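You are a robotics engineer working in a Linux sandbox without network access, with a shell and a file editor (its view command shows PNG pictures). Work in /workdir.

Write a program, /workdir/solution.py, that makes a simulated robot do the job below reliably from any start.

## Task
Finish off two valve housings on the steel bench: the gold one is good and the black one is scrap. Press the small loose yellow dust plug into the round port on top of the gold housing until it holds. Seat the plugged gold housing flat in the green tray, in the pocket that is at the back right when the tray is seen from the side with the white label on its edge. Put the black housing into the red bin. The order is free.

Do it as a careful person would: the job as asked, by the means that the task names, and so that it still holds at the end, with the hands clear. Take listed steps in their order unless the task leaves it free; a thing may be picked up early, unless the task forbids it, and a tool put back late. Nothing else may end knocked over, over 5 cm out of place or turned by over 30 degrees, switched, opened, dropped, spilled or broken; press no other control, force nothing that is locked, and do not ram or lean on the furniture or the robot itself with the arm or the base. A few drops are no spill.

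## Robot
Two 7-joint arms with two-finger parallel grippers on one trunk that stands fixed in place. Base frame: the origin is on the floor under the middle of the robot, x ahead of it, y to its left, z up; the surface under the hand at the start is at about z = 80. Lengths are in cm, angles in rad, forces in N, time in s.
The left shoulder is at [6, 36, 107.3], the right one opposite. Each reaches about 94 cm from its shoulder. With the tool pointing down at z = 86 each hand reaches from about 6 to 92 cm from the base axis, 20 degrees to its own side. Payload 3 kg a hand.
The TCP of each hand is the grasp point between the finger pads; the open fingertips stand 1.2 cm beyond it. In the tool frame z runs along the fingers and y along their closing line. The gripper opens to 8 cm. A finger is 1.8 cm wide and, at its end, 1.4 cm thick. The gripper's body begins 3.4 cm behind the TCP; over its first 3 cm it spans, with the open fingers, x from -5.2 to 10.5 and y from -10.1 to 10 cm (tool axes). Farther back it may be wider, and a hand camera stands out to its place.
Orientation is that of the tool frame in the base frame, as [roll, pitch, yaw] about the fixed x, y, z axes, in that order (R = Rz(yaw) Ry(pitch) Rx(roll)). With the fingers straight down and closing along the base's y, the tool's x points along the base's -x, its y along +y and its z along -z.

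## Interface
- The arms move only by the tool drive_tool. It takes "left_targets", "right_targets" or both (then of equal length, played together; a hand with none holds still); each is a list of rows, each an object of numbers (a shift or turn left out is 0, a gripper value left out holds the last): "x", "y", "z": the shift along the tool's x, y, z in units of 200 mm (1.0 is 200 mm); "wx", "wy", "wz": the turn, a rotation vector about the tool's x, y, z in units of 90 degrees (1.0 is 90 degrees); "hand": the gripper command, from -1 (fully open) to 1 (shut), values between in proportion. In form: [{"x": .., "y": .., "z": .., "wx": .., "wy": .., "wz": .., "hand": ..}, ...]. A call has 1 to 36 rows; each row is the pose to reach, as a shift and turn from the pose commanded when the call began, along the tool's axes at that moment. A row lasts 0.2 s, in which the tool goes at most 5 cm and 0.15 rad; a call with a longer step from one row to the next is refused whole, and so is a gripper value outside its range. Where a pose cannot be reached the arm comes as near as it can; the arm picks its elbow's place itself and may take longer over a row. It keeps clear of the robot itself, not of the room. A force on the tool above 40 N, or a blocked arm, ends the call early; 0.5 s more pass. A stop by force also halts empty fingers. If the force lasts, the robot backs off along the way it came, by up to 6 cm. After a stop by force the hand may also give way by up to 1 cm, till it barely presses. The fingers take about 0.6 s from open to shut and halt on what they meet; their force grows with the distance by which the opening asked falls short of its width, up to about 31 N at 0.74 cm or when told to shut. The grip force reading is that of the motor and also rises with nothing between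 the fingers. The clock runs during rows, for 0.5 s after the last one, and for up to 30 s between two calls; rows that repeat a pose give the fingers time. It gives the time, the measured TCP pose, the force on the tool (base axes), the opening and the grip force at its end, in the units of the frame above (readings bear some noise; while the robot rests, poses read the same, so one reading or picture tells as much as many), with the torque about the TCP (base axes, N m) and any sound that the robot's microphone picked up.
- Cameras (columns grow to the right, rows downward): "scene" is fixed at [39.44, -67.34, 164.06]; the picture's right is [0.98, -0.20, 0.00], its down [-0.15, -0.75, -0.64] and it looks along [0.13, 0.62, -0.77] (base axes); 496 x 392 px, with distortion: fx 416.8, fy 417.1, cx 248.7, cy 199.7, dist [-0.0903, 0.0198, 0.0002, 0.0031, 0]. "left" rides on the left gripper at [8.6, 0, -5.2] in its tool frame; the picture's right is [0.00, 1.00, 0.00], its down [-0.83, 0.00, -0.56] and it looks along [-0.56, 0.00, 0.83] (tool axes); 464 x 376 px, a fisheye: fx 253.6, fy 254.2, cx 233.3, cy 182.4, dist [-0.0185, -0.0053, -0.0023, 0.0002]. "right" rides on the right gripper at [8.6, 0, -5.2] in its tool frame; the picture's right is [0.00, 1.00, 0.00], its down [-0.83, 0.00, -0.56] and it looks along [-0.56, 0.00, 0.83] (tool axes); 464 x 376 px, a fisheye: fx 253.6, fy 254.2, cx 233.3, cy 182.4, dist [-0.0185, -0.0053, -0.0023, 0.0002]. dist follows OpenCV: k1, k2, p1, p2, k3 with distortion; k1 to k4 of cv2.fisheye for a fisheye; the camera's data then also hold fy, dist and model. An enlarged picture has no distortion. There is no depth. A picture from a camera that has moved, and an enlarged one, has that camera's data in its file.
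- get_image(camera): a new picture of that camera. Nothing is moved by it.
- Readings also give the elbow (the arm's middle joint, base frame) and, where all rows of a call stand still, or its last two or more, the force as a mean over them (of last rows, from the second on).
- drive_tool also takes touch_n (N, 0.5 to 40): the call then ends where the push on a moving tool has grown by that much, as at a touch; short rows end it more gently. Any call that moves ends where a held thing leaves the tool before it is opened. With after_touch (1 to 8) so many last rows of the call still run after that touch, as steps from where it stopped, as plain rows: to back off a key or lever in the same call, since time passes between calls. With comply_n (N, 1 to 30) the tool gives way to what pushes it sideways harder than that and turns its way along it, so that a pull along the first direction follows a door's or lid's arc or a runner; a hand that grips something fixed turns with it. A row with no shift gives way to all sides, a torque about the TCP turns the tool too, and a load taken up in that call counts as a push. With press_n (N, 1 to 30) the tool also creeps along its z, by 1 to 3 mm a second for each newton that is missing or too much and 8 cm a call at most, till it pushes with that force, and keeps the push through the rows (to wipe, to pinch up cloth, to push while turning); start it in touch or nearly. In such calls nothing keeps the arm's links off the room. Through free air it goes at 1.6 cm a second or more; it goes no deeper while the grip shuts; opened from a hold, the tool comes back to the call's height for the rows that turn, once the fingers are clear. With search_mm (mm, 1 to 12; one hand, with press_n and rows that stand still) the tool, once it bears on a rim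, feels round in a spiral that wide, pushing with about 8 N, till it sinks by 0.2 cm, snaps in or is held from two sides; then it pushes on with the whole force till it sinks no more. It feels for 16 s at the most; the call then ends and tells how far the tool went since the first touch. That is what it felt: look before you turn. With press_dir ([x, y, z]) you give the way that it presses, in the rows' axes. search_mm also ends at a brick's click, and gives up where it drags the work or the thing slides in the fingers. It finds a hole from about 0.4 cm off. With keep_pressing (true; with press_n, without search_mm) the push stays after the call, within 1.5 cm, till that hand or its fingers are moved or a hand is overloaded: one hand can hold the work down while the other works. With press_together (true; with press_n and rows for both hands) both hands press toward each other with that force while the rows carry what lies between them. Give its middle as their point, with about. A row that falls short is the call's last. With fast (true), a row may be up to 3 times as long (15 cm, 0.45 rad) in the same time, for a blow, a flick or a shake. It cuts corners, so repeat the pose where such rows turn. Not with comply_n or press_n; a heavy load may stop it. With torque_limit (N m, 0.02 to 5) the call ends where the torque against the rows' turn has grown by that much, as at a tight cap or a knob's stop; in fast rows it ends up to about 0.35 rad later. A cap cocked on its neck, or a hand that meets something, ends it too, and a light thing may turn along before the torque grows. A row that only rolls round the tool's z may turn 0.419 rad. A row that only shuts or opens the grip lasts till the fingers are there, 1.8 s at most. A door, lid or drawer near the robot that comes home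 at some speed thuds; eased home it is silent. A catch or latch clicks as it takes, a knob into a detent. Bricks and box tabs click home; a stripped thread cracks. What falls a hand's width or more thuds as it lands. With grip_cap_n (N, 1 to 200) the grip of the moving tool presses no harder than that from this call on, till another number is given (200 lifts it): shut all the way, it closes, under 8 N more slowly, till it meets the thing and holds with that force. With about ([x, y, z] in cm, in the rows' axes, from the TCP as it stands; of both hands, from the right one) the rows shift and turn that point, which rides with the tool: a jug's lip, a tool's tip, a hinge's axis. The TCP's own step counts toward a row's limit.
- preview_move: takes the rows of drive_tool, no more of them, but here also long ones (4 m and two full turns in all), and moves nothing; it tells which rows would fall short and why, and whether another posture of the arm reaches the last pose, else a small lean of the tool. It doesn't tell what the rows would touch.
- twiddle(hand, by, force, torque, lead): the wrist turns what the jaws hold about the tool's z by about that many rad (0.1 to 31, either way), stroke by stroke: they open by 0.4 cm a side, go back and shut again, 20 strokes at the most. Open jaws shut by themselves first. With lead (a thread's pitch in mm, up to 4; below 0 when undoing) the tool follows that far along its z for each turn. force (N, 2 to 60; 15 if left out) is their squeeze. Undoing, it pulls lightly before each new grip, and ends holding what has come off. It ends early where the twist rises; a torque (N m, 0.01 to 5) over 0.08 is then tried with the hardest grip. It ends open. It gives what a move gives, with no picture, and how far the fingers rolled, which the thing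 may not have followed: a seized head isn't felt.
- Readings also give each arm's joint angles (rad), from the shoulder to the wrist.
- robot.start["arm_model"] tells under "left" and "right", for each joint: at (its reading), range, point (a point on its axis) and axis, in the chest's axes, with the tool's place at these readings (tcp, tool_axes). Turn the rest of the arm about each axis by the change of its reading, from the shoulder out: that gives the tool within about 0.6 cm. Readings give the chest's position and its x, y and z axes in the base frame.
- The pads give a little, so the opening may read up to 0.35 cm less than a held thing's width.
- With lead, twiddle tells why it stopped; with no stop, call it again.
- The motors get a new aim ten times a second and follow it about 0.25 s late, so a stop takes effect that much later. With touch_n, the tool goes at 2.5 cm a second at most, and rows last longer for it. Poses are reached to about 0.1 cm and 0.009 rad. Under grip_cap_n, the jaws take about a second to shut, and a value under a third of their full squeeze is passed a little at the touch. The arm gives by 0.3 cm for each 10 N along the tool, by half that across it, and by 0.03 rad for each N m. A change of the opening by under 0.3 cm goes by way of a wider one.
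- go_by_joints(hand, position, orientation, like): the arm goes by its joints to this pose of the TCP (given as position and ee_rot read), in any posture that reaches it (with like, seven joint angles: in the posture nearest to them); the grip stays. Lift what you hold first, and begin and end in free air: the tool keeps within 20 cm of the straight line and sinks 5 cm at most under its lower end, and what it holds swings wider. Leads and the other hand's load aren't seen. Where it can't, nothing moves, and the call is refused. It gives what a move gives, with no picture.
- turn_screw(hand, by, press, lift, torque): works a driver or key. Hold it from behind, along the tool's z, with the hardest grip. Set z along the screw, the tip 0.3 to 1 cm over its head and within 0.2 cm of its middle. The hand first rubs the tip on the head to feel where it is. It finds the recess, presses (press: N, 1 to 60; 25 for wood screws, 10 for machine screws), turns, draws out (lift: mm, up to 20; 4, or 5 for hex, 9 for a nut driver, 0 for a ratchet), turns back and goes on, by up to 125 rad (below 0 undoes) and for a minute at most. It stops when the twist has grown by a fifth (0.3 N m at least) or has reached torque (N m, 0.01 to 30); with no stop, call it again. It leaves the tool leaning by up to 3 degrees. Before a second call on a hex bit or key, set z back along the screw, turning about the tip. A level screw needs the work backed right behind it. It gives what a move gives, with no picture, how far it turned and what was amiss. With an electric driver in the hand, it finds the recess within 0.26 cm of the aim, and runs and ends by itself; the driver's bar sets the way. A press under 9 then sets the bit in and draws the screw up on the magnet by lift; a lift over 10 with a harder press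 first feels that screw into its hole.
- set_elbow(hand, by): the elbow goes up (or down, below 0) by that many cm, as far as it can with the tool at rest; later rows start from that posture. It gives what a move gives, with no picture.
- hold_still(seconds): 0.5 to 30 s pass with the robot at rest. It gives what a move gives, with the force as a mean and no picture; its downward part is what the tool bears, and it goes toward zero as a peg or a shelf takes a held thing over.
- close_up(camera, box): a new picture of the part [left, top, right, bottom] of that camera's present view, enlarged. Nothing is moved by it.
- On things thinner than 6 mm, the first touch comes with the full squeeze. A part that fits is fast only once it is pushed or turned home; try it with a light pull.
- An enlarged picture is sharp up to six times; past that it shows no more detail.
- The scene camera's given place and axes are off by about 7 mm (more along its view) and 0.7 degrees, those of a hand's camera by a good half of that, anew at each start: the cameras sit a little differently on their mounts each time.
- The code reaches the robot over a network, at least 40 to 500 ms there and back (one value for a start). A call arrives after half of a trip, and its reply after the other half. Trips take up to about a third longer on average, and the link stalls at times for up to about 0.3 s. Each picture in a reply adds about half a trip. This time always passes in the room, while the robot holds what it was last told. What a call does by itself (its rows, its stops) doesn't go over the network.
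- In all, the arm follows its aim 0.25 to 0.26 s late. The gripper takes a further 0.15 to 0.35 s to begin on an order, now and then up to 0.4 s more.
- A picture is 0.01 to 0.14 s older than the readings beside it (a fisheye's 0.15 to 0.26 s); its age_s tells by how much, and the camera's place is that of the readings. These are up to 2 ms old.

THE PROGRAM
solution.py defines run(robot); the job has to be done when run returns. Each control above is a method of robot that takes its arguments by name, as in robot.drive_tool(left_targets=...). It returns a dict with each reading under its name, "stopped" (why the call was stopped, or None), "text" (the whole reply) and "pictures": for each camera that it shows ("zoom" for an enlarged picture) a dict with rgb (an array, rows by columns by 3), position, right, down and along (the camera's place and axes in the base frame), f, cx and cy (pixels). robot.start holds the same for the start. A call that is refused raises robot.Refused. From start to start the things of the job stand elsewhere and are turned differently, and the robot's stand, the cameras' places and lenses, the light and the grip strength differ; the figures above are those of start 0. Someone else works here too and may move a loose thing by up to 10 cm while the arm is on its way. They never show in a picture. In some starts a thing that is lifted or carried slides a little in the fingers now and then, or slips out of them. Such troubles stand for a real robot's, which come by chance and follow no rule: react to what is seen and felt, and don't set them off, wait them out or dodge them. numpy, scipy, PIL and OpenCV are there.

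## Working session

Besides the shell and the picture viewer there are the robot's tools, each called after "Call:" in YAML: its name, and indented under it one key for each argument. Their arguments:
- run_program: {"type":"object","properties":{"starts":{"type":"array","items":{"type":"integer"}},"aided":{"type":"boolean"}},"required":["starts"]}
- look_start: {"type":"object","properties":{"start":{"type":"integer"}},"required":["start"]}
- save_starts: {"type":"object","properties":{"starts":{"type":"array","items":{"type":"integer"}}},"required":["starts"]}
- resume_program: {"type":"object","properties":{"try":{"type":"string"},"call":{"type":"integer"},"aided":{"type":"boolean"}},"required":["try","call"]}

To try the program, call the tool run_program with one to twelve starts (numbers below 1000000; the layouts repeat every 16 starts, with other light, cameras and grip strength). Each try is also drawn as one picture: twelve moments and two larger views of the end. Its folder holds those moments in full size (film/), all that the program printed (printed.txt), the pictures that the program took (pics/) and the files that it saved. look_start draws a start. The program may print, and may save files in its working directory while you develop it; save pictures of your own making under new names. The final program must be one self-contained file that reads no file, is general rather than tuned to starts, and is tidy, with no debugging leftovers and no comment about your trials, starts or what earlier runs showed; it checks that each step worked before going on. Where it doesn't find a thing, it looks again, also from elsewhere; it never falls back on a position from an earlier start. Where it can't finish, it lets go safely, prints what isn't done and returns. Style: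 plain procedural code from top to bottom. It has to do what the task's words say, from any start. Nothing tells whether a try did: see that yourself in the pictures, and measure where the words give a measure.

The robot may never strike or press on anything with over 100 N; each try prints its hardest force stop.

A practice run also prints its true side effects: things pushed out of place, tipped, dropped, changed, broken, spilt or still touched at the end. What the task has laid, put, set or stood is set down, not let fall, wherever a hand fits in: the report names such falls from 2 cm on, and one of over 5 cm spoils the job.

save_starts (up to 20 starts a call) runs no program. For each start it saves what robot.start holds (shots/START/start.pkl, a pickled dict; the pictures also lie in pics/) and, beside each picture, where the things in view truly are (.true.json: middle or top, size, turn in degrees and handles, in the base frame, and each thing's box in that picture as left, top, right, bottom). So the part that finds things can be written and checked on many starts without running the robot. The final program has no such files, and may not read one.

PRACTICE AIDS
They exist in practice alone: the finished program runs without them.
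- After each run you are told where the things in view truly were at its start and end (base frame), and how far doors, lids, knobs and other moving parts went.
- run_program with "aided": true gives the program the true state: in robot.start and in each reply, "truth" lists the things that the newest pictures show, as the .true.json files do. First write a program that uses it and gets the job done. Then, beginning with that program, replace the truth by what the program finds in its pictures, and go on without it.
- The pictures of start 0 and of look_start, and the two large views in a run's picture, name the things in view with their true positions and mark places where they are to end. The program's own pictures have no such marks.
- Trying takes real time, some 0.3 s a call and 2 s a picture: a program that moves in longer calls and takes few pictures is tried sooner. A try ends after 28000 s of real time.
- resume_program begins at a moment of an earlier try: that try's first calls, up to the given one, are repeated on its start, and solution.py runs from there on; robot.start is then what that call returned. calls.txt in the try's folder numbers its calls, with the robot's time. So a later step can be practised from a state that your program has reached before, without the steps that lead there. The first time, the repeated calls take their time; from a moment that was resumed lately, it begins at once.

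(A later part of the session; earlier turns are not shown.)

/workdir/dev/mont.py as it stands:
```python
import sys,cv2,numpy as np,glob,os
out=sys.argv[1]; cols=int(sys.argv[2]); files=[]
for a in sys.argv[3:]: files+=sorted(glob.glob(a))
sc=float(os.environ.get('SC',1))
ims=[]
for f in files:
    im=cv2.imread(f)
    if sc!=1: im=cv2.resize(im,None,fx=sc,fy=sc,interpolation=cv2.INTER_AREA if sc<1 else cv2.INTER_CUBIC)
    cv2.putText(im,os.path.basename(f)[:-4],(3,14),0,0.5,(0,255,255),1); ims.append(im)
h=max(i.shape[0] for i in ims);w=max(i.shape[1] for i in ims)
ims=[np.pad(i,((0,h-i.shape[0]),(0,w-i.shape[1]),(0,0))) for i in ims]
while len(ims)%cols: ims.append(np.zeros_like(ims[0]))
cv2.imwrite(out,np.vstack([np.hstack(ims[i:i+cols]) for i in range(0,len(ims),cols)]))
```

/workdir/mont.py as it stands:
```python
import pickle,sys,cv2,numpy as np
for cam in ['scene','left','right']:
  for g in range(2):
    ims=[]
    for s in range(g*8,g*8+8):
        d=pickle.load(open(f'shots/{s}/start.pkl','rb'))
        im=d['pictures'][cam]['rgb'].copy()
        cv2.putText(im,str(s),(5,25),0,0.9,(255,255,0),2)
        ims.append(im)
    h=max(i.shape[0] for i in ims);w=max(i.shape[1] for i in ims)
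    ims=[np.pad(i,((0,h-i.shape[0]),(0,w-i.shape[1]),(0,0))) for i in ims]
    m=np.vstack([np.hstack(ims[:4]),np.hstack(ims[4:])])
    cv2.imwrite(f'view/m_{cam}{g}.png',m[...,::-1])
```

View /workdir/view/a.png

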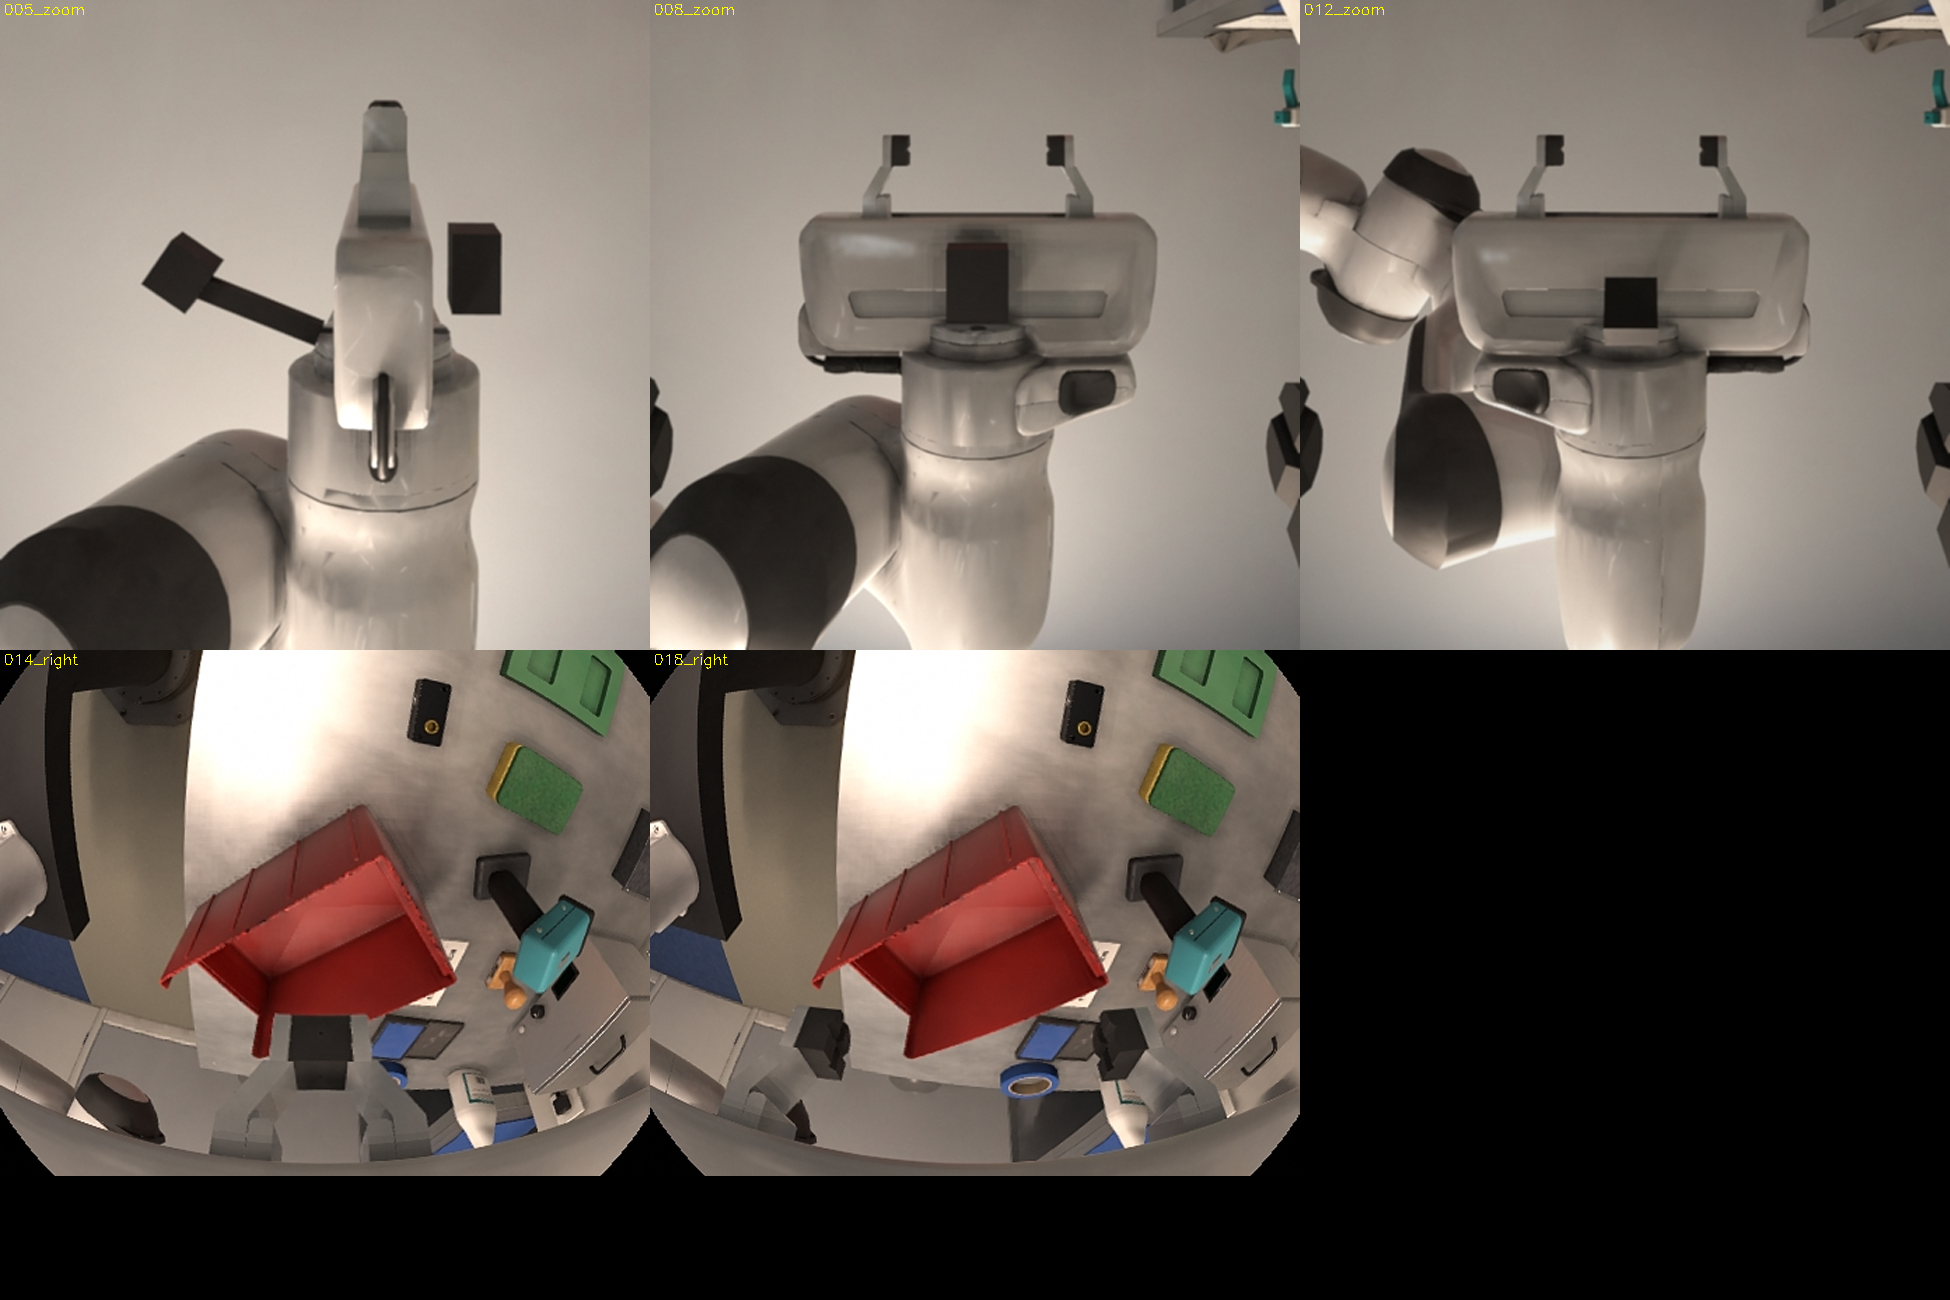

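```bash
cd /workdir; cat > dev/lib0.py <<'E'
import numpy as np, cv2, pickle
from scipy.spatial.transform import Rotation as Rot
DOWN=np.diag([-1.,1.,-1.])
S={'ang':{'left':np.zeros(2),'right':np.zeros(2)}}
def note(r):
    S.setdefault('r',{}).update(r); return r
def pose(hand):
    r=S['r']; return np.array(r[hand+'_position'],float), Rot.from_euler('xyz',r[hand+'_ee_rot']).as_matrix()
def down(yaw=0,tilt=0):
    return Rot.from_euler('z',yaw,degrees=True).as_matrix()@DOWN@Rot.from_euler('y',tilt,degrees=True).as_matrix()
def row(p0,R0,p,R):
    d=R0.T@(np.array(p,float)-p0); w=Rot.from_matrix(R0.T@R).as_rotvec()
    return dict(zip(('x','y','z','wx','wy','wz'),map(float,np.r_[d/20,w/(np.pi/2)])))
def move(robot,hand,p,yaw=None,tilt=None,grip=None,step=4.0,quiet=False,**kw):
    a0=S['ang'][hand]; a1=np.array([a0[0] if yaw is None else yaw,a0[1] if tilt is None else tilt],float)
    p=np.array(p,float); ps,_=pose(hand)
    n=int(max(1,np.ceil(np.linalg.norm(p-ps)/step),np.ceil(np.linalg.norm(a1-a0)/7)))
    way=[(ps+(p-ps)*k/n,down(*(a0+(a1-a0)*k/n))) for k in range(1,n+1)]
    for i in range(0,n,20):
        p0,R0=pose(hand)
        rows=[row(p0,R0,*w) for w in way[i:i+20]]
        if grip is not None:
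            for r in rows: r['hand']=grip
        r=note(robot.drive_tool(**{hand+'_targets':rows},**kw))
    S['ang'][hand]=a1
    q,Q=pose(hand)
    if not quiet: print(hand,'->',np.round(p,2),a1,'err',np.round(q-p,2),np.round(Rot.from_matrix(Q@down(*a1).T).as_rotvec(),3),r['stopped'],r[hand+'_force'],r[hand+'_gripper_width'],r['time_s'])
    return r
def grip(robot,hand,v,**kw):
    r=note(robot.drive_tool(**{hand+'_targets':[{'hand':v}]*2},**kw))
    print('grip',r[hand+'_gripper_width'],r[hand+'_grip_force'],r['stopped'],r[hand+'_force']);return r
def project(pic,P):
    P=np.atleast_2d(P)-pic['position']
    c=np.stack([P@pic['right'],P@pic['down'],P@pic['along']],1)
    rr=np.hypot(c[:,0],c[:,1]);th=np.arctan2(rr,c[:,2]);k=pic['dist']
    td=th*(1+k[0]*th**2+k[1]*th**4+k[2]*th**6+k[3]*th**8)
    return np.stack([pic['cx']+pic['f']*td*c[:,0]/rr,pic['cy']+pic['fy']*td*c[:,1]/rr],1)
def zoom(robot,hand,P,half):
    p,R=pose(hand)
    pic=dict(robot.start['pictures'][hand]) if 'cam' not in S else S['cam']
    pic=dict(f=253.6,fy=254.2,cx=233.3,cy=182.4,dist=[-0.0185,-0.0053,-0.0023,0.0002],position=p+R@[8.6,0,-5.2],right=R[:,1],down=R@[-.8272,0,-.5619],along=R@[-.5619,0,.8272])
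    u,v=project(pic,P)[0]
    r=robot.close_up(camera=hand,box=[int(u-half),int(v-half),int(u+half),int(v+half)])
    S['truth']=r.get('truth')
    return r['pictures']['zoom']
def extra(r):
    return [l for l in r['text'].split('\n') if not l.startswith(('left_','right_','chest','time_s'))]
E
cat dev/lib0.py > solution.py; cat >> solution.py <<'E'
def run(robot):
    note(robot.start)
    move(robot,'left',[48,12,84],grip=1)
    r=move(robot,'left',[48,12,80],step=0.2,touch_n=3); print(extra(r), [k for k in r if not k.startswith(('left_','right_'))])
    move(robot,'left',[48,12,86],grip=-1)
    p0,R0=pose('left')
    for tgt,a in (([84.6,0.2,82.5],(0,0)),([84.6,0.2,82.5],(0,-25)),([70,0.2,82.5],(0,-25))):
        r=robot.preview_move(left_targets=[row(p0,R0,tgt,down(*a))]); print(r)
    move(robot,'left',[54,18,86],grip=0)
    move(robot,'left',[54,18,86])
    move(robot,'left',[54,18,82.1],step=1)
    move(robot,'left',[54,18,82.1],step=1)
    zoom(robot,'left',[54,18,81.3],40)
    grip(robot,'left',1)
    zoom(robot,'left',[54,18,81.3],40)
    move(robot,'left',[54,18,86],step=1)
    zoom(robot,'left',[54,18,85.3],40)
    port=np.array([64.8,8.2])-1.3*np.array([np.cos(np.radians(-96)),np.sin(np.radians(-96))])
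    move(robot,'left',[*port,86],step=2)
    move(robot,'left',[*port,84.6],step=1)
    move(robot,'left',[*port,84.6],step=1)
    zoom(robot,'left',[*port,82.8],40)
    for z in np.arange(84.4,82.9,-0.15):
        r=move(robot,'left',[*port,z],step=1); 
        if extra(r)[1:]: print(extra(r))
        if r['left_force'][2]>25: break
    zoom(robot,'left',[*port,82.8],40)
    print([t for t in S['truth'] if t['name']=='dust plug'])
    grip(robot,'left',0)
    move(robot,'left',[*port,88],step=1)
    zoom(robot,'left',[*port,82.8],40)
E
```

```text
(no output)
```

Call:
run_program:
  starts: [0]
  aided: true

```text
start 0: the program ran to its end; ended at 32 s after 31 calls; force stops 1, the hardest at 40 N; side effects: marked is still touched; picture: runs/005_start0/film.png
truly, at the start (base frame, cm): valve housing middle [64.8, 8.2, 81.1], turned -96.0 degrees; green tray fourth pocket top [79.6, 5.2, 80.8], turned -92.0 degrees; valve housing middle [62.6, -5.6, 81.1], turned 95.0 degrees; reject bin top [56.1, -29.0, 80.4], turned -45.0 degrees; code reader middle [77.4, -19.9, 88.3], turned -160.0 degrees; dust plug middle [54.0, 18.0, 81.0], turned -90.0 degrees; reject bin middle [56.1, -29.0, 86.2], turned -45.0 degrees; valve housing middle [72.5, 27.2, 81.9], turned -89.0 degrees; dust plug middle [79.8, 15.9, 83.5], turned -92.0 degrees; valve housing middle [72.3, 36.6, 81.9], turned -89.0 degrees; valve housing middle [80.0, 14.6, 81.9], turned -92.0 degrees; valve housing middle [79.7, 27.4, 81.9], turned -89.0 degrees; part tray middle [76.2, 10.0, 80.8], turned -92.0 degrees; part tray middle [76.0, 32.0, 80.8], turned -89.0 degrees; sponge middle [76.0, -9.0, 81.6]; cell lamp switch middle [74.5, 48.2, 86.7], turned to 90.0 degrees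 (shut 0.0, open 90.0)
truly, at the end (base frame, cm): valve housing middle [64.8, 8.2, 81.1], turned -96.0 degrees; green tray fourth pocket top [79.6, 5.2, 80.8], turned -92.0 degrees; valve housing middle [62.6, -5.6, 81.1], turned 95.0 degrees; reject bin top [56.1, -29.0, 80.4], turned -45.0 degrees; dust plug middle [61.4, 9.4, 80.7], turned -102.0 degrees; part tray middle [76.2, 10.0, 80.8], turned -92.0 degrees; valve housing middle [80.0, 14.6, 81.9], turned -92.0 degrees; dust plug middle [79.8, 15.9, 83.5], turned -92.0 degrees; valve housing middle [72.5, 27.2, 81.9], turned -89.0 degrees; sponge middle [76.0, -9.0, 81.6]; valve housing middle [79.7, 27.4, 81.9], turned -89.0 degrees; part tray middle [76.0, 32.0, 80.8], turned -89.0 degrees; valve housing middle [72.3, 36.6, 81.9], turned -89.0 degrees; code reader middle [77.4, -19.9, 88.3], turned -160.0 degrees; test button middle [99.5, 6.5, 85.2], slid to -0.0 (shut 0.0, open 0.4); reject bin middle [56.1, -29.0, 86.2], turned -45.0 degrees
truly, parts that move: cell lamp switch turns from 0 (shut) to 90 (open) degrees: 90 at the start, 90 to 90 on the way, 90 at the end; test button slides from 0 (shut) to 4 (open) mm: -0 at the start, -0 to -0 on the way, -0 at the end
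: [80.8, 83.0]}, {'name': 'reject bin', 'centre': [56.1, -29.0, 86.2], 'size': [15.0, 23.5, 12.5], 'yaw': -45.0, 'tilt': 0, 'foot_top_z': [80.0, 92.5], 'handles': [[48.0, -37.1, 86.5]]}], 'pictures': {}}
left -> [54. 18. 86.] [0. 0.] err [ 0.15  0.32 -0.07] [-0.002  0.002  0.002] None [0.4, 0.2, -0.6] 3.95 10.7
left -> [54. 18. 86.] [0. 0.] err [-0.04 -0.06 -0.03] [0.    0.    0.004] None [-0.3, 1.4, 0.5] 3.95 11.6
left -> [54.  18.  82.1] [0. 0.] err [-0.19 -0.05  0.06] [-0.001 -0.002 -0.006] None [0.2, 0.2, 0.4] 3.95 13.0
left -> [54.  18.  82.1] [0. 0.] err [ 0.05  0.   -0.03] [-0.001 -0.001  0.004] None [0.2, -0.4, -1.6] 3.95 13.9
grip 1.17 31.0 None [-0.3, -0.5, 0.6]
left -> [54. 18. 86.] [0. 0.] err [-0.05  0.13  0.04] [-0.001 -0.     0.004] None [0.2, 0.1, 0.3] 1.17 17.2
left -> [64.94  9.49 86.  ] [0. 0.] err [ 0.18 -0.16 -0.06] [ 0.    -0.002 -0.005] None [-0.4, 0.0, -0.6] 1.17 19.6
left -> [64.94  9.49 84.6 ] [0. 0.] err [-0.08 -0.07 -0.02] [0.001 0.    0.004] None [-0.2, 0.0, 1.1] 1.17 20.6
left -> [64.94  9.49 84.6 ] [0. 0.] err [ 0.   -0.05  0.  ] [0.001 0.    0.002] None [-0.8, 0.4, 0.0] 1.16 21.6
left -> [64.94  9.49 84.4 ] [0. 0.] err [0.02 0.05 0.05] [ 0.001 -0.    -0.008] None [-0.3, 0.3, -0.2] 1.16 22.7
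left -> [64.94  9.49 84.25] [0. 0.] err [0.02 0.04 0.05] [-0.001  0.    -0.001] None [0.0, -0.1, 0.0] 1.16 23.6
left -> [64.94  9.49 84.1 ] [0. 0.] err [-0.05 -0.04  0.15] [-0.001 -0.002  0.002] None [0.8, 0.3, 3.9] 1.16 24.4
left -> [64.94  9.49 83.95] [0. 0.] err [-0.05 -0.05  0.29] [-0.002 -0.004  0.001] None [-0.4, -1.1, 6.5] 1.16 25.3
left -> [64.94  9.49 83.8 ] [0. 0.] err [ 0.07 -0.04  0.41] [-0.004 -0.002  0.001] None [-1.0, 0.4, 15.6] 1.16 26.1
left -> [64.94  9.49 83.65] [0. 0.] err [ 0.15 -0.06  0.55] [ 0.004 -0.002 -0.002] None [-1.7, -0.6, 23.1] 1.16 26.9
left -> [64.94  9.49 83.5 ] [0. 0.] err [ 0.14 -0.06  0.64] [-0.002 -0.012 -0.002] None [-0.7, 2.0, 34.7] 1.16 27.8
[{'name': 'dust plug', 'centre': [65.1, 9.4, 83.1], 'size': [1.5, 1.5, 2.1], 'yaw': -91.0, 'tilt': 2, 'foot_top_z': [82.0, 84.2]}, {'name': 'dust plug', 'centre': [79.8, 15.9, 83.5], 'size': [1.5, 1.5, 2.1], 'yaw': -92.0, 'tilt': 0, 'foot_top_z': [82.4, 84.5]}]
grip 4.0 0.1 None [-0.3, -0.9, -0.3]
left -> [64.94  9.49 88.  ] [0. 0.] err [-0.12  0.14 -4.59] [-0.002  0.005  0.001] stopped in row 3 (left hand): the force on the tool passed its limit at 40 N (the readings are from after the stop); the commanded pose is now the measured one [1.0, 0.4, 1.4] 4.0 31.4
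```

```bash
cd /workdir; head -8 runs/005_start0/printed.txt | cut -c1-900; python3 dev/mont.py view/a.png 3 'runs/005_start0/pics/*zoom.png'
```

```text
left -> [48. 12. 84.] [0. 0.] err [0.01 0.12 0.22] [0.002 0.002 0.002] None [0.9, 0.4, -1.0] 0.0 2.6
left -> [48. 12. 80.] [0. 0.] err [-0.06  0.02  1.23] [0.002 0.002 0.002] stopped in row 1 (left hand): the force on the tool changed by as much as was asked; the commanded pose now lies on the row's line, as far along as the tool got [0.0, 0.2, 0.4] 0.0 7.6
["left joints allow a turn about the tool's z of: [4.887, -2.269]", "stopped in row 1 (left hand): the force on the tool changed by as much as was asked; the commanded pose now lies on the row's line, as far along as the tool got"] ['stopped', 'text', 'time_s', "left joints allow a turn about the tool's z of", 'chest position', 'chest axes', 'stopped in row 1 (left hand)', 'truth', 'pictures']
left -> [48. 12. 86.] [0. 0.] err [ 0.01 -0.25 -0.03] [-0.001 -0.002 -0.006] None [-0.2, -0.5, -0.4] 7.97 9.1
{'stopped': None, 'text': 'left hand would fall short: row 1 (row 1: the arm is stretched; short by 5.7 cm and 0.0 rad; no clear posture reaches the last pose from here)', 'left hand would fall short': 'row 1 (row 1: the arm is stretched; short by 5.7 cm and 0.0 rad; no clear posture reaches the last pose from here)', 'truth': [{'name': 'valve housing', 'centre': [64.8, 8.2, 81.1], 'size': [6.0, 2.8, 2.2], 'yaw': -96.0, 'tilt': 0, 'foot_top_z': [80.0, 82.2]}, {'name': 'green tray fourth pocket', 'top': [79.6, 5.2, 80.8], 'size': [6.6, 3.4], 'yaw': -92.0}, {'name': 'valve housing', 'centre': [62.6, -5.6, 81.1], 'size': [6.0, 2.8, 2.1], 'yaw': 95.0, 'tilt': 0, 'foot_top_z': [80.0, 82.1]}, {'name': 'reject bin', 'top': [56.1, -29.0, 80.4], 'size': [13.6, 22.1], 'yaw': -45.0},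 {'name': 'dust plug', 'centre': [54.0, 18.0, 81.0], 'size': [1.5, 1.5, 2.1], 'yaw': -90.0, 'tilt': 0, 'foot_top_z': 
{'stopped': None, 'text': 'every row is in reach', 'every row is in reach': '', 'truth': [{'name': 'valve housing', 'centre': [64.8, 8.2, 81.1], 'size': [6.0, 2.8, 2.2], 'yaw': -96.0, 'tilt': 0, 'foot_top_z': [80.0, 82.2]}, {'name': 'green tray fourth pocket', 'top': [79.6, 5.2, 80.8], 'size': [6.6, 3.4], 'yaw': -92.0}, {'name': 'valve housing', 'centre': [62.6, -5.6, 81.1], 'size': [6.0, 2.8, 2.1], 'yaw': 95.0, 'tilt': 0, 'foot_top_z': [80.0, 82.1]}, {'name': 'reject bin', 'top': [56.1, -29.0, 80.4], 'size': [13.6, 22.1], 'yaw': -45.0}, {'name': 'dust plug', 'centre': [54.0, 18.0, 81.0], 'size': [1.5, 1.5, 2.1], 'yaw': -90.0, 'tilt': 0, 'foot_top_z': [80.0, 82.1]}, {'name': 'part tray', 'centre': [76.2, 10.0, 80.8], 'size': [19.0, 14.4, 1.6], 'yaw': -92.0, 'tilt': 0, 'foot_top_z': [80.0, 81.6]}, {'name': 'valve housing', 'centre': [72.5, 27.2, 81.9], 'size': [6.0, 2.8, 2.2], 'yaw': -89.
{'stopped': None, 'text': 'every row is in reach', 'every row is in reach': '', 'truth': [{'name': 'valve housing', 'centre': [64.8, 8.2, 81.1], 'size': [6.0, 2.8, 2.2], 'yaw': -96.0, 'tilt': 0, 'foot_top_z': [80.0, 82.2]}, {'name': 'green tray fourth pocket', 'top': [79.6, 5.2, 80.8], 'size': [6.6, 3.4], 'yaw': -92.0}, {'name': 'valve housing', 'centre': [62.6, -5.6, 81.1], 'size': [6.0, 2.8, 2.1], 'yaw': 95.0, 'tilt': 0, 'foot_top_z': [80.0, 82.1]}, {'name': 'reject bin', 'top': [56.1, -29.0, 80.4], 'size': [13.6, 22.1], 'yaw': -45.0}, {'name': 'dust plug', 'centre': [54.0, 18.0, 81.0], 'size': [1.5, 1.5, 2.1], 'yaw': -90.0, 'tilt': 0, 'foot_top_z': [80.0, 82.1]}, {'name': 'part tray', 'centre': [76.2, 10.0, 80.8], 'size': [19.0, 14.4, 1.6], 'yaw': -92.0, 'tilt': 0, 'foot_top_z':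 [80.0, 81.6]}, {'name': 'valve housing', 'centre': [72.5, 27.2, 81.9], 'size': [6.0, 2.8, 2.2], 'yaw': -89.
left -> [54. 18. 86.] [0. 0.] err [ 0.15  0.32 -0.07] [-0.002  0.002  0.002] None [0.4, 0.2, -0.6] 3.95 10.7
```

View /workdir/view/a.png

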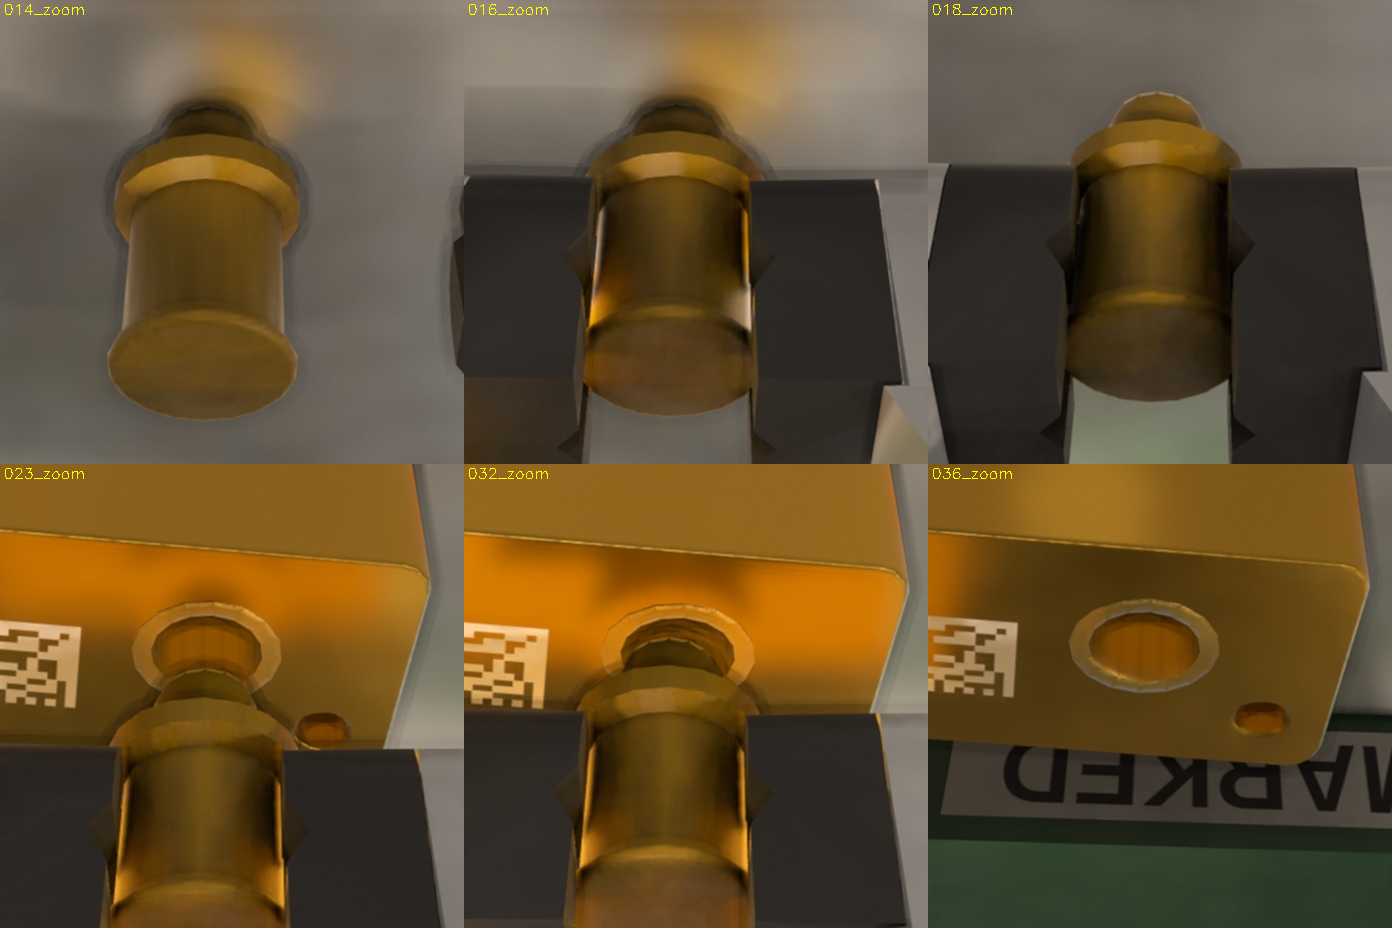

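```bash
cd /workdir; sed -n 14,22p runs/005_start0/calls.txt; cat dev/lib0.py > solution.py; cat >> solution.py <<'E'
def run(robot):
    note(robot.start)
    port=np.array([64.8,8.2])-1.3*np.array([np.cos(np.radians(-96)),np.sin(np.radians(-96))])
    r=move(robot,'left',[*port,83.5],step=0.05,touch_n=2)
    r=note(robot.drive_tool(left_targets=[{}]*5,press_n=15,search_mm=3)); print(extra(r),r['left_position'],r['left_force'],r['time_s'])
    zoom(robot,'left',[*port,82.8],40)
    print([t for t in S['truth'] if t['name']=='dust plug'][0])
    for n in (20,28):
        r=note(robot.drive_tool(left_targets=[{}]*10,press_n=n)); print(extra(r),r['left_position'],r['left_force'],r['time_s'])
        zoom(robot,'left',[*port,82.8],40)
        print([t for t in S['truth'] if t['name']=='dust plug'][0])
    r=note(robot.hold_still(seconds=1)); print(extra(r),r['left_position'],r['left_force'],r['time_s'])
    for k in range(6):
        r=note(robot.drive_tool(left_targets=[{'z':-0.01}]*3)); print(extra(r),r['left_position'],r['left_force'],r['time_s'])
    zoom(robot,'left',[*port,82.8],80)
    print([t for t in S['truth'] if t['name']=='dust plug'][0])
E
```

```text
14 15.6 s close_up
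15 17.2 s drive_tool
16 17.3 s close_up
17 19.6 s drive_tool
18 20.6 s drive_tool
19 21.6 s drive_tool
20 21.7 s close_up
21 22.7 s drive_tool
22 23.6 s drive_tool
```

Call:
resume_program:
  try: "005_start0"
  call: 20
  aided: true

```text
start 0: the program crashed; ended at 31 s after 3 calls; force stops 0; side effects: marked/cap is still touched; picture: runs/006_start0/film.png
truly, at the start (base frame, cm): valve housing middle [64.8, 8.2, 81.1], turned -96.0 degrees; green tray fourth pocket top [79.6, 5.2, 80.8], turned -92.0 degrees; valve housing middle [62.6, -5.6, 81.1], turned 95.0 degrees; reject bin top [56.1, -29.0, 80.4], turned -45.0 degrees; code reader middle [77.4, -19.9, 88.3], turned -160.0 degrees; dust plug middle [54.0, 18.0, 81.0], turned -90.0 degrees; reject bin middle [56.1, -29.0, 86.2], turned -45.0 degrees; valve housing middle [72.5, 27.2, 81.9], turned -89.0 degrees; dust plug middle [79.8, 15.9, 83.5], turned -92.0 degrees; valve housing middle [72.3, 36.6, 81.9], turned -89.0 degrees; valve housing middle [80.0, 14.6, 81.9], turned -92.0 degrees; valve housing middle [79.7, 27.4, 81.9], turned -89.0 degrees; part tray middle [76.2, 10.0, 80.8], turned -92.0 degrees; part tray middle [76.0, 32.0, 80.8], turned -89.0 degrees; sponge middle [76.0, -9.0, 81.6]; cell lamp switch middle [74.5, 48.2, 86.7], turned to 90.0 degrees (shut 0.0, open 90.0)
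truly, at the end (base frame, cm): valve housing middle [64.7, 8.0, 81.1], turned -95.0 degrees; green tray fourth pocket top [79.6, 5.2, 80.8], turned -92.0 degrees; valve housing middle [62.6, -5.6, 81.1], turned 95.0 degrees; reject bin top [56.1, -29.0, 80.4], turned -45.0 degrees; dust plug middle [64.6, 9.4, 82.7], turned -91.0 degrees; part tray middle [76.2, 10.0, 80.8], turned -92.0 degrees; valve housing middle [80.0, 14.6, 81.9], turned -92.0 degrees; dust plug middle [79.8, 15.9, 83.5], turned -92.0 degrees; valve housing middle [72.5, 27.2, 81.9], turned -89.0 degrees; sponge middle [76.0, -9.0, 81.6]; valve housing middle [79.7, 27.4, 81.9], turned -89.0 degrees; part tray middle [76.0, 32.0, 80.8], turned -89.0 degrees; valve housing middle [72.3, 36.6, 81.9], turned -89.0 degrees; code reader middle [77.4, -19.9, 88.3], turned -160.0 degrees; test button middle [99.5, 6.5, 85.2], slid to -0.0 (shut 0.0, open 0.4); reject bin middle [56.1, -29.0, 86.2], turned -45.0 degrees
truly, parts that move: cell lamp switch turns from 0 (shut) to 90 (open) degrees: 90 at the start, 90 to 90 on the way, 90 at the end; test button slides from 0 (shut) to 4 (open) mm: -0 at the start, -0 to -0 on the way, -0 at the end
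left -> [64.94  9.49 83.5 ] [0. 0.] err [0.02 0.04 0.77] [-0.001  0.    -0.001] stopped in row 2 (left hand): the force on the tool changed by as much as was asked; the commanded pose now lies on the row's line, as far along as the tool got [0.3, 0.0, 1.6] 1.19 25.5
["left joints allow a turn about the tool's z of: [4.712, -2.094]", 'the left tool went since the first touch: [-0.35, -0.16, -0.51]', 'heard: snap', 'stopped in row 5 (left hand): it sank and bears again, or is held from two sides; the commanded pose is now the measured one'] [64.64, 9.35, 83.72] [0.2, 0.0, 0.8] 30.6
Traceback (most recent call last):
  File "solution.py", line 53, in run
    zoom(robot,'left',[*port,82.8],40)
    ~~~~^^^^^^^^^^^^^^^^^^^^^^^^^^^^^^
  File "solution.py", line 40, in zoom
    pic=dict(robot.start['pictures'][hand]) if 'cam' not in S else S['cam']
             ~~~~~~~~~~~~~~~~~~~~~~~^^^^^^
KeyError: 'left'
```

```bash
cd /workdir; sed -i "/pic=dict(robot.start\['pictures'\]\[hand\])/d" dev/lib0.py; cat dev/lib0.py > solution.py; cat >> solution.py <<'E'
def view(robot,hand,P,d,yaw,tilt,size,tag,aim=(0,0)):
    R=down(yaw,tilt)
    ray=np.array([-.5619,0,.8272])+aim[0]*np.array([0,1,0])+aim[1]*np.array([-.8272,0,-.5619]); ray/=np.linalg.norm(ray)
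    p=np.array(P)-R@(np.array([8.6,0,-5.2])+d*ray)
    move(robot,hand,p,yaw,tilt,quiet=True)
    note(robot.hold_still(seconds=0.5))
    z=zoom(robot,hand,P,max(39,254*size/d)); z['tool']=pose(hand)
    D.append((tag,hand,z))
D=[]
def run(robot):
    note(robot.start)
    move(robot,'left',[55,10,114],0,15,quiet=True); move(robot,'right',[55,-28,114],0,15,quiet=True)
    T=[]
    for h in ('left','right'):
        r=robot.get_image(camera=h); D.append(('survey',h,r['pictures'][h])); T+=r['truth']
    gold=[t for t in T if t['name']=='valve housing' and t['centre'][2]<81.5 and t['size'][2]>2.15][0]
    black=[t for t in T if t['name']=='valve housing' and t['centre'][2]<81.5 and t['size'][2]<2.15][0]
    plug=[t for t in T if t['name']=='dust plug' and t['centre'][2]<81.5][0]
    bin_=[t for t in T if t['name']=='reject bin' and 'centre' in t][0]
    pocket=[t for t in T if 'pocket' in t['name']][0]
    tray=np.array(pocket['top'])+[-3.4,4.8,0]
    for t,n in ((gold,'gold'),(plug,'plug'),(black,'black')): D.append((n+'_far','left',zoom(robot,'left',t['centre'],39)))
    D.append(('black','right',zoom(robot,'right',black['centre'],39)))
    D.append(('bin','right',zoom(robot,'right',bin_['centre'],130)))
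    D.append(('tray','left',zoom(robot,'left',tray,75)))
    move(robot,'right',[45,-45,114],0,0,quiet=True)
    for d,yaw,tilt,aim in ((25,0,0,(0,0)),(28,60,15,(0,-.3)),(26,-70,0,(.3,0)),(22,-130,30,(0,0)),(30,-30,-15,(-.3,-.2))):
        view(robot,'left',gold['centre'],d,yaw,tilt,4.5,'gold',aim)
    view(robot,'left',plug['centre'],14,0,0,1.5,'plug')
    view(robot,'left',plug['centre'],13,-60,-20,1.5,'plug')
    view(robot,'left',tray,28,0,-5,13,'tray',(0,-.1))
    move(robot,'left',[50,35,114],0,0,quiet=True)
    move(robot,'right',[50,-20,110],0,0,quiet=True)
    for d,yaw,tilt,aim in ((28,0,0,(0,0)),(30,-60,15,(0,-.3)),(28,70,0,(.3,0)),(26,130,30,(0,0))):
        view(robot,'right',black['centre'],d,yaw,tilt,4.5,'black',aim)
    view(robot,'right',bin_['centre'],34,60,20,17,'bin',(0,-.15))
    view(robot,'right',bin_['centre'],36,-40,0,17,'bin',(0,-.15))
    pickle.dump((D,dict(gold=gold,black=black,plug=plug,bin=bin_,pocket=pocket)),open('data.pkl','wb'))
E
```

```text
(no output)
```

Call:
run_program:
  starts: [0,3,6,13]
  aided: true

```text
start 0: the program ran to its end; ended at 72 s after 55 calls; force stops 0; side effects: none; picture: runs/007_start0/film.png
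truly, at the start (base frame, cm): valve housing middle [64.8, 8.2, 81.1], turned -96.0 degrees; green tray fourth pocket top [79.6, 5.2, 80.8], turned -92.0 degrees; valve housing middle [62.6, -5.6, 81.1], turned 95.0 degrees; reject bin top [56.1, -29.0, 80.4], turned -45.0 degrees; code reader middle [77.4, -19.9, 88.3], turned -160.0 degrees; dust plug middle [54.0, 18.0, 81.0], turned -90.0 degrees; reject bin middle [56.1, -29.0, 86.2], turned -45.0 degrees; valve housing middle [72.5, 27.2, 81.9], turned -89.0 degrees; dust plug middle [79.8, 15.9, 83.5], turned -92.0 degrees; valve housing middle [72.3, 36.6, 81.9], turned -89.0 degrees; valve housing middle [80.0, 14.6, 81.9], turned -92.0 degrees; valve housing middle [79.7, 27.4, 81.9], turned -89.0 degrees; part tray middle [76.2, 10.0, 80.8], turned -92.0 degrees; part tray middle [76.0, 32.0, 80.8], turned -89.0 degrees; sponge middle [76.0, -9.0, 81.6]; cell lamp switch middle [74.5, 48.2, 86.7], turned to 90.0 degrees (shut 0.0, open 90.0)
truly, at the end (base frame, cm): valve housing middle [64.8, 8.2, 81.1], turned -96.0 degrees; green tray fourth pocket top [79.6, 5.2, 80.8], turned -92.0 degrees; valve housing middle [62.6, -5.6, 81.1], turned 95.0 degrees; reject bin top [56.1, -29.0, 80.4], turned -45.0 degrees; reject bin middle [56.1, -29.0, 86.2], turned -45.0 degrees; code reader middle [77.4, -19.9, 88.3], turned -160.0 degrees; dust plug middle [54.0, 18.0, 81.0], turned -90.0 degrees; cell lamp switch middle [74.5, 48.2, 86.7], turned to 90.0 degrees (shut 0.0, open 90.0); valve housing middle [72.3, 36.6, 81.9], turned -89.0 degrees; valve housing middle [72.5, 27.2, 81.9], turned -89.0 degrees; start button middle [74.5, 53.2, 86.2], slid to -0.0 (shut 0.0, open 0.4); part tray middle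 [76.0, 32.0, 80.8], turned -89.0 degrees; route card middle [74.0, -37.0, 80.1], turned -87.0 degrees; reset button middle [74.5, 57.8, 86.2], slid to -0.0 (shut 0.0, open 0.4); sponge middle [76.0, -9.0, 81.6]; valve housing middle [79.7, 27.4, 81.9], turned -89.0 degrees
truly, parts that move: cell lamp switch turns from 0 (shut) to 90 (open) degrees: 90 at the start, 90 to 90 on the way, 90 at the end; test button slides from 0 (shut) to 4 (open) mm: -0 at the start, -0 to -0 on the way, -0 at the end; start button slides from 0 (shut) to 4 (open) mm: -0 at the start, -0 to -0 on the way, -0 at the end; reset button slides from 0 (shut) to 4 (open) mm: -0 at the start, -0 to -0 on the way, -0 at the end; gauge plunger slides from 0 (shut) to 29 (open) mm: -0 at the start, -0 to -0 on the way, -0 at the end

start 3: the program ran to its end; ended at 72 s after 55 calls; force stops 0; side effects: none; picture: runs/007_start3/film.png
truly, at the start (base frame, cm): valve housing middle [62.7, -7.0, 81.1], turned -19.0 degrees; green tray fourth pocket top [84.6, 0.2, 80.8], turned -92.0 degrees; valve housing middle [54.1, -11.5, 81.1], turned 70.0 degrees; reject bin top [58.8, -40.9, 80.4], turned -8.0 degrees; reject bin middle [58.8, -40.9, 86.2], turned -8.0 degrees; code reader middle [82.4, -24.9, 88.3], turned -160.0 degrees; dust plug middle [59.0, 13.0, 81.0], turned -90.0 degrees
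truly, at the end (base frame, cm): valve housing middle [62.7, -7.0, 81.1], turned -19.0 degrees; green tray fourth pocket top [84.6, 0.2, 80.8], turned -92.0 degrees; valve housing middle [54.1, -11.5, 81.1], turned 70.0 degrees; reject bin top [58.8, -40.9, 80.4], turned -8.0 degrees; reject bin middle [58.8, -40.9, 86.2], turned -8.0 degrees; code reader middle [82.4, -24.9, 88.3], turned -160.0 degrees; dust plug middle [59.0, 13.0, 81.0], turned -90.0 degrees; cell lamp switch middle [79.5, 43.2, 86.7], turned to 90.0 degrees (shut 0.0, open 90.0); valve housing middle [77.3, 31.6, 81.9], turned -89.0 degrees; route card middle [79.0, -42.0, 80.1], turned -87.0 degrees; start button middle [79.5, 48.2, 86.2], slid to -0.0 (shut 0.0, open 0.4); valve housing middle [77.5, 22.2, 81.9], turned -89.0 degrees; reset button middle [79.5, 52.8, 86.2], slid to -0.0 (shut 0.0, open 0.4)
truly, parts that move: test button slides from 0 (shut) to 4 (open) mm: -0 at the start, -0 to -0 on the way, -0 at the end; cell lamp switch turns from 0 (shut) to 90 (open) degrees: 90 at the start, 90 to 90 on the way, 90 at the end; start button slides from 0 (shut) to 4 (open) mm: -0 at the start, -0 to -0 on the way, -0 at the end; reset button slides from 0 (shut) to 4 (open) mm: -0 at the start, -0 to -0 on the way, -0 at the end; tools drawer slides from 0 (shut) to 400 (open) mm: 0 at the start, 0 to 0 on the way, 0 at the end

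start 6: the program ran to its end; ended at 66 s after 55 calls; force stops 0; side effects: none; picture: runs/007_start6/film.png
truly, at the start (base frame, cm): valve housing middle [59.5, 2.4, 81.1], turned 107.0 degrees; green tray fourth pocket top [74.6, 10.2, 80.8], turned -92.0 degrees; valve housing middle [39.8, -2.1, 81.1], turned 43.0 degrees; reject bin top [54.0, -23.3, 80.4], turned 2.0 degrees; code reader middle [72.4, -14.9, 88.3], turned -160.0 degrees; reject bin middle [54.0, -23.3, 86.2], turned 2.0 degrees; dust plug middle [49.0, 23.0, 81.0], turned -90.0 degrees; dust plug middle [74.8, 20.9, 83.5], turned -92.0 degrees; valve housing middle [67.5, 32.2, 81.9], turned -89.0 degrees; sponge middle [71.0, -4.0, 81.6]; part tray middle [71.2, 15.0, 80.8], turned -92.0 degrees; valve housing middle [75.0, 19.6, 81.9], turned -92.0 degrees
truly, at the end (base frame, cm): valve housing middle [59.5, 2.4, 81.1], turned 107.0 degrees; green tray fourth pocket top [74.6, 10.2, 80.8], turned -92.0 degrees; valve housing middle [39.8, -2.1, 81.1], turned 43.0 degrees; reject bin top [54.0, -23.3, 80.4], turned 2.0 degrees; reject bin middle [54.0, -23.3, 86.2], turned 2.0 degrees; code reader middle [72.4, -14.9, 88.3], turned -160.0 degrees; dust plug middle [49.0, 23.0, 81.0], turned -90.0 degrees; valve housing middle [67.5, 32.2, 81.9], turned -89.0 degrees; valve housing middle [67.3, 41.6, 81.9], turned -89.0 degrees; cell lamp switch middle [69.5, 53.2, 86.7], turned to 90.0 degrees (shut 0.0, open 90.0); part tray middle [71.0, 37.0, 80.8], turned -89.0 degrees; valve housing middle [74.7, 32.4, 81.9], turned -89.0 degrees; route card middle [69.0, -32.0, 80.1], turned -87.0 degrees; start button middle [69.5, 58.2, 86.2], slid to -0.0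 (shut 0.0, open 0.4); sponge middle [71.0, -4.0, 81.6]; dust plug middle [74.8, 20.9, 83.5], turned -92.0 degrees
truly, parts that move: test button slides from 0 (shut) to 4 (open) mm: -0 at the start, -0 to -0 on the way, -0 at the end; gauge plunger slides from 0 (shut) to 29 (open) mm: -0 at the start, -0 to -0 on the way, -0 at the end; cell lamp switch turns from 0 (shut) to 90 (open) degrees: 90 at the start, 90 to 90 on the way, 90 at the end; start button slides from 0 (shut) to 4 (open) mm: -0 at the start, -0 to -0 on the way, -0 at the end

start 13: the program ran to its end; ended at 66 s after 55 calls; force stops 0; side effects: none; picture: runs/007_start13/film.png
truly, at the start (base frame, cm): valve housing middle [69.9, 1.4, 81.1], turned 72.0 degrees; green tray fourth pocket top [84.6, 5.2, 80.8], turned -92.0 degrees; valve housing middle [63.4, -6.8, 81.1], turned 71.0 degrees; reject bin top [54.6, -25.7, 80.4], turned -174.0 degrees; reject bin middle [54.6, -25.7, 86.2], turned -174.0 degrees; dust plug middle [59.0, 18.0, 81.0], turned -90.0 degrees; code reader middle [82.4, -19.9, 88.3], turned -160.0 degrees; route card middle [79.0, -37.0, 80.1], turned -87.0 degrees; sponge middle [81.0, -9.0, 81.6]; valve housing middle [77.5, 27.2, 81.9], turned -89.0 degrees
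truly, at the end (base frame, cm): valve housing middle [69.9, 1.4, 81.1], turned 72.0 degrees; green tray fourth pocket top [84.6, 5.2, 80.8], turned -92.0 degrees; valve housing middle [63.4, -6.8, 81.1], turned 71.0 degrees; reject bin top [54.6, -25.7, 80.4], turned -174.0 degrees; reject bin middle [54.6, -25.7, 86.2], turned -174.0 degrees; dust plug middle [59.0, 18.0, 81.0], turned -90.0 degrees; code reader middle [82.4, -19.9, 88.3], turned -160.0 degrees; valve housing middle [77.3, 36.6, 81.9], turned -89.0 degrees; cell lamp switch middle [79.5, 48.2, 86.7], turned to 90.0 degrees (shut 0.0, open 90.0); valve housing middle [77.5, 27.2, 81.9], turned -89.0 degrees; start button middle [79.5, 53.2, 86.2], slid to -0.0 (shut 0.0, open 0.4)
truly, parts that move: test button slides from 0 (shut) to 4 (open) mm: -0 at the start, -0 to -0 on the way, -0 at the end; gauge plunger slides from 0 (shut) to 29 (open) mm: -0 at the start, -0 to -0 on the way, -0 at the end; cell lamp switch turns from 0 (shut) to 90 (open) degrees: 90 at the start, 90 to 90 on the way, 90 at the end; start button slides from 0 (shut) to 4 (open) mm: -0 at the start, -0 to -0 on the way, -0 at the end; tools drawer slides from 0 (shut) to 400 (open) mm: 0 at the start, 0 to 0 on the way, 0 at the end
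```

```bash
cd /workdir; ls runs/007_start3; cat > dev/show.py <<'E'
import pickle,sys,cv2,numpy as np
def sheet(ims,cols,out,sc=1):
    ims=[cv2.resize(i,None,fx=sc,fy=sc,interpolation=cv2.INTER_AREA) if sc!=1 else i for i in ims]
    h=max(i.shape[0] for i in ims);w=max(i.shape[1] for i in ims)
    ims=[np.pad(i,((0,h-i.shape[0]),(0,w-i.shape[1]),(0,0))) for i in ims]
    while len(ims)%cols: ims.append(np.zeros_like(ims[0]))
    cv2.imwrite(out,np.vstack([np.hstack(ims[i:i+cols]) for i in range(0,len(ims),cols)])[...,::-1])
if __name__=='__main__':
    D,T=pickle.load(open(sys.argv[1],'rb'))
    sheet([d[2]['rgb'] for d in D],6,'view/a.png',0.7)
E
python3 dev/show.py runs/007_start6/data.pkl
```

```text
calls.txt
data.pkl
film
film.png
pics
printed.txt
solution.py
```

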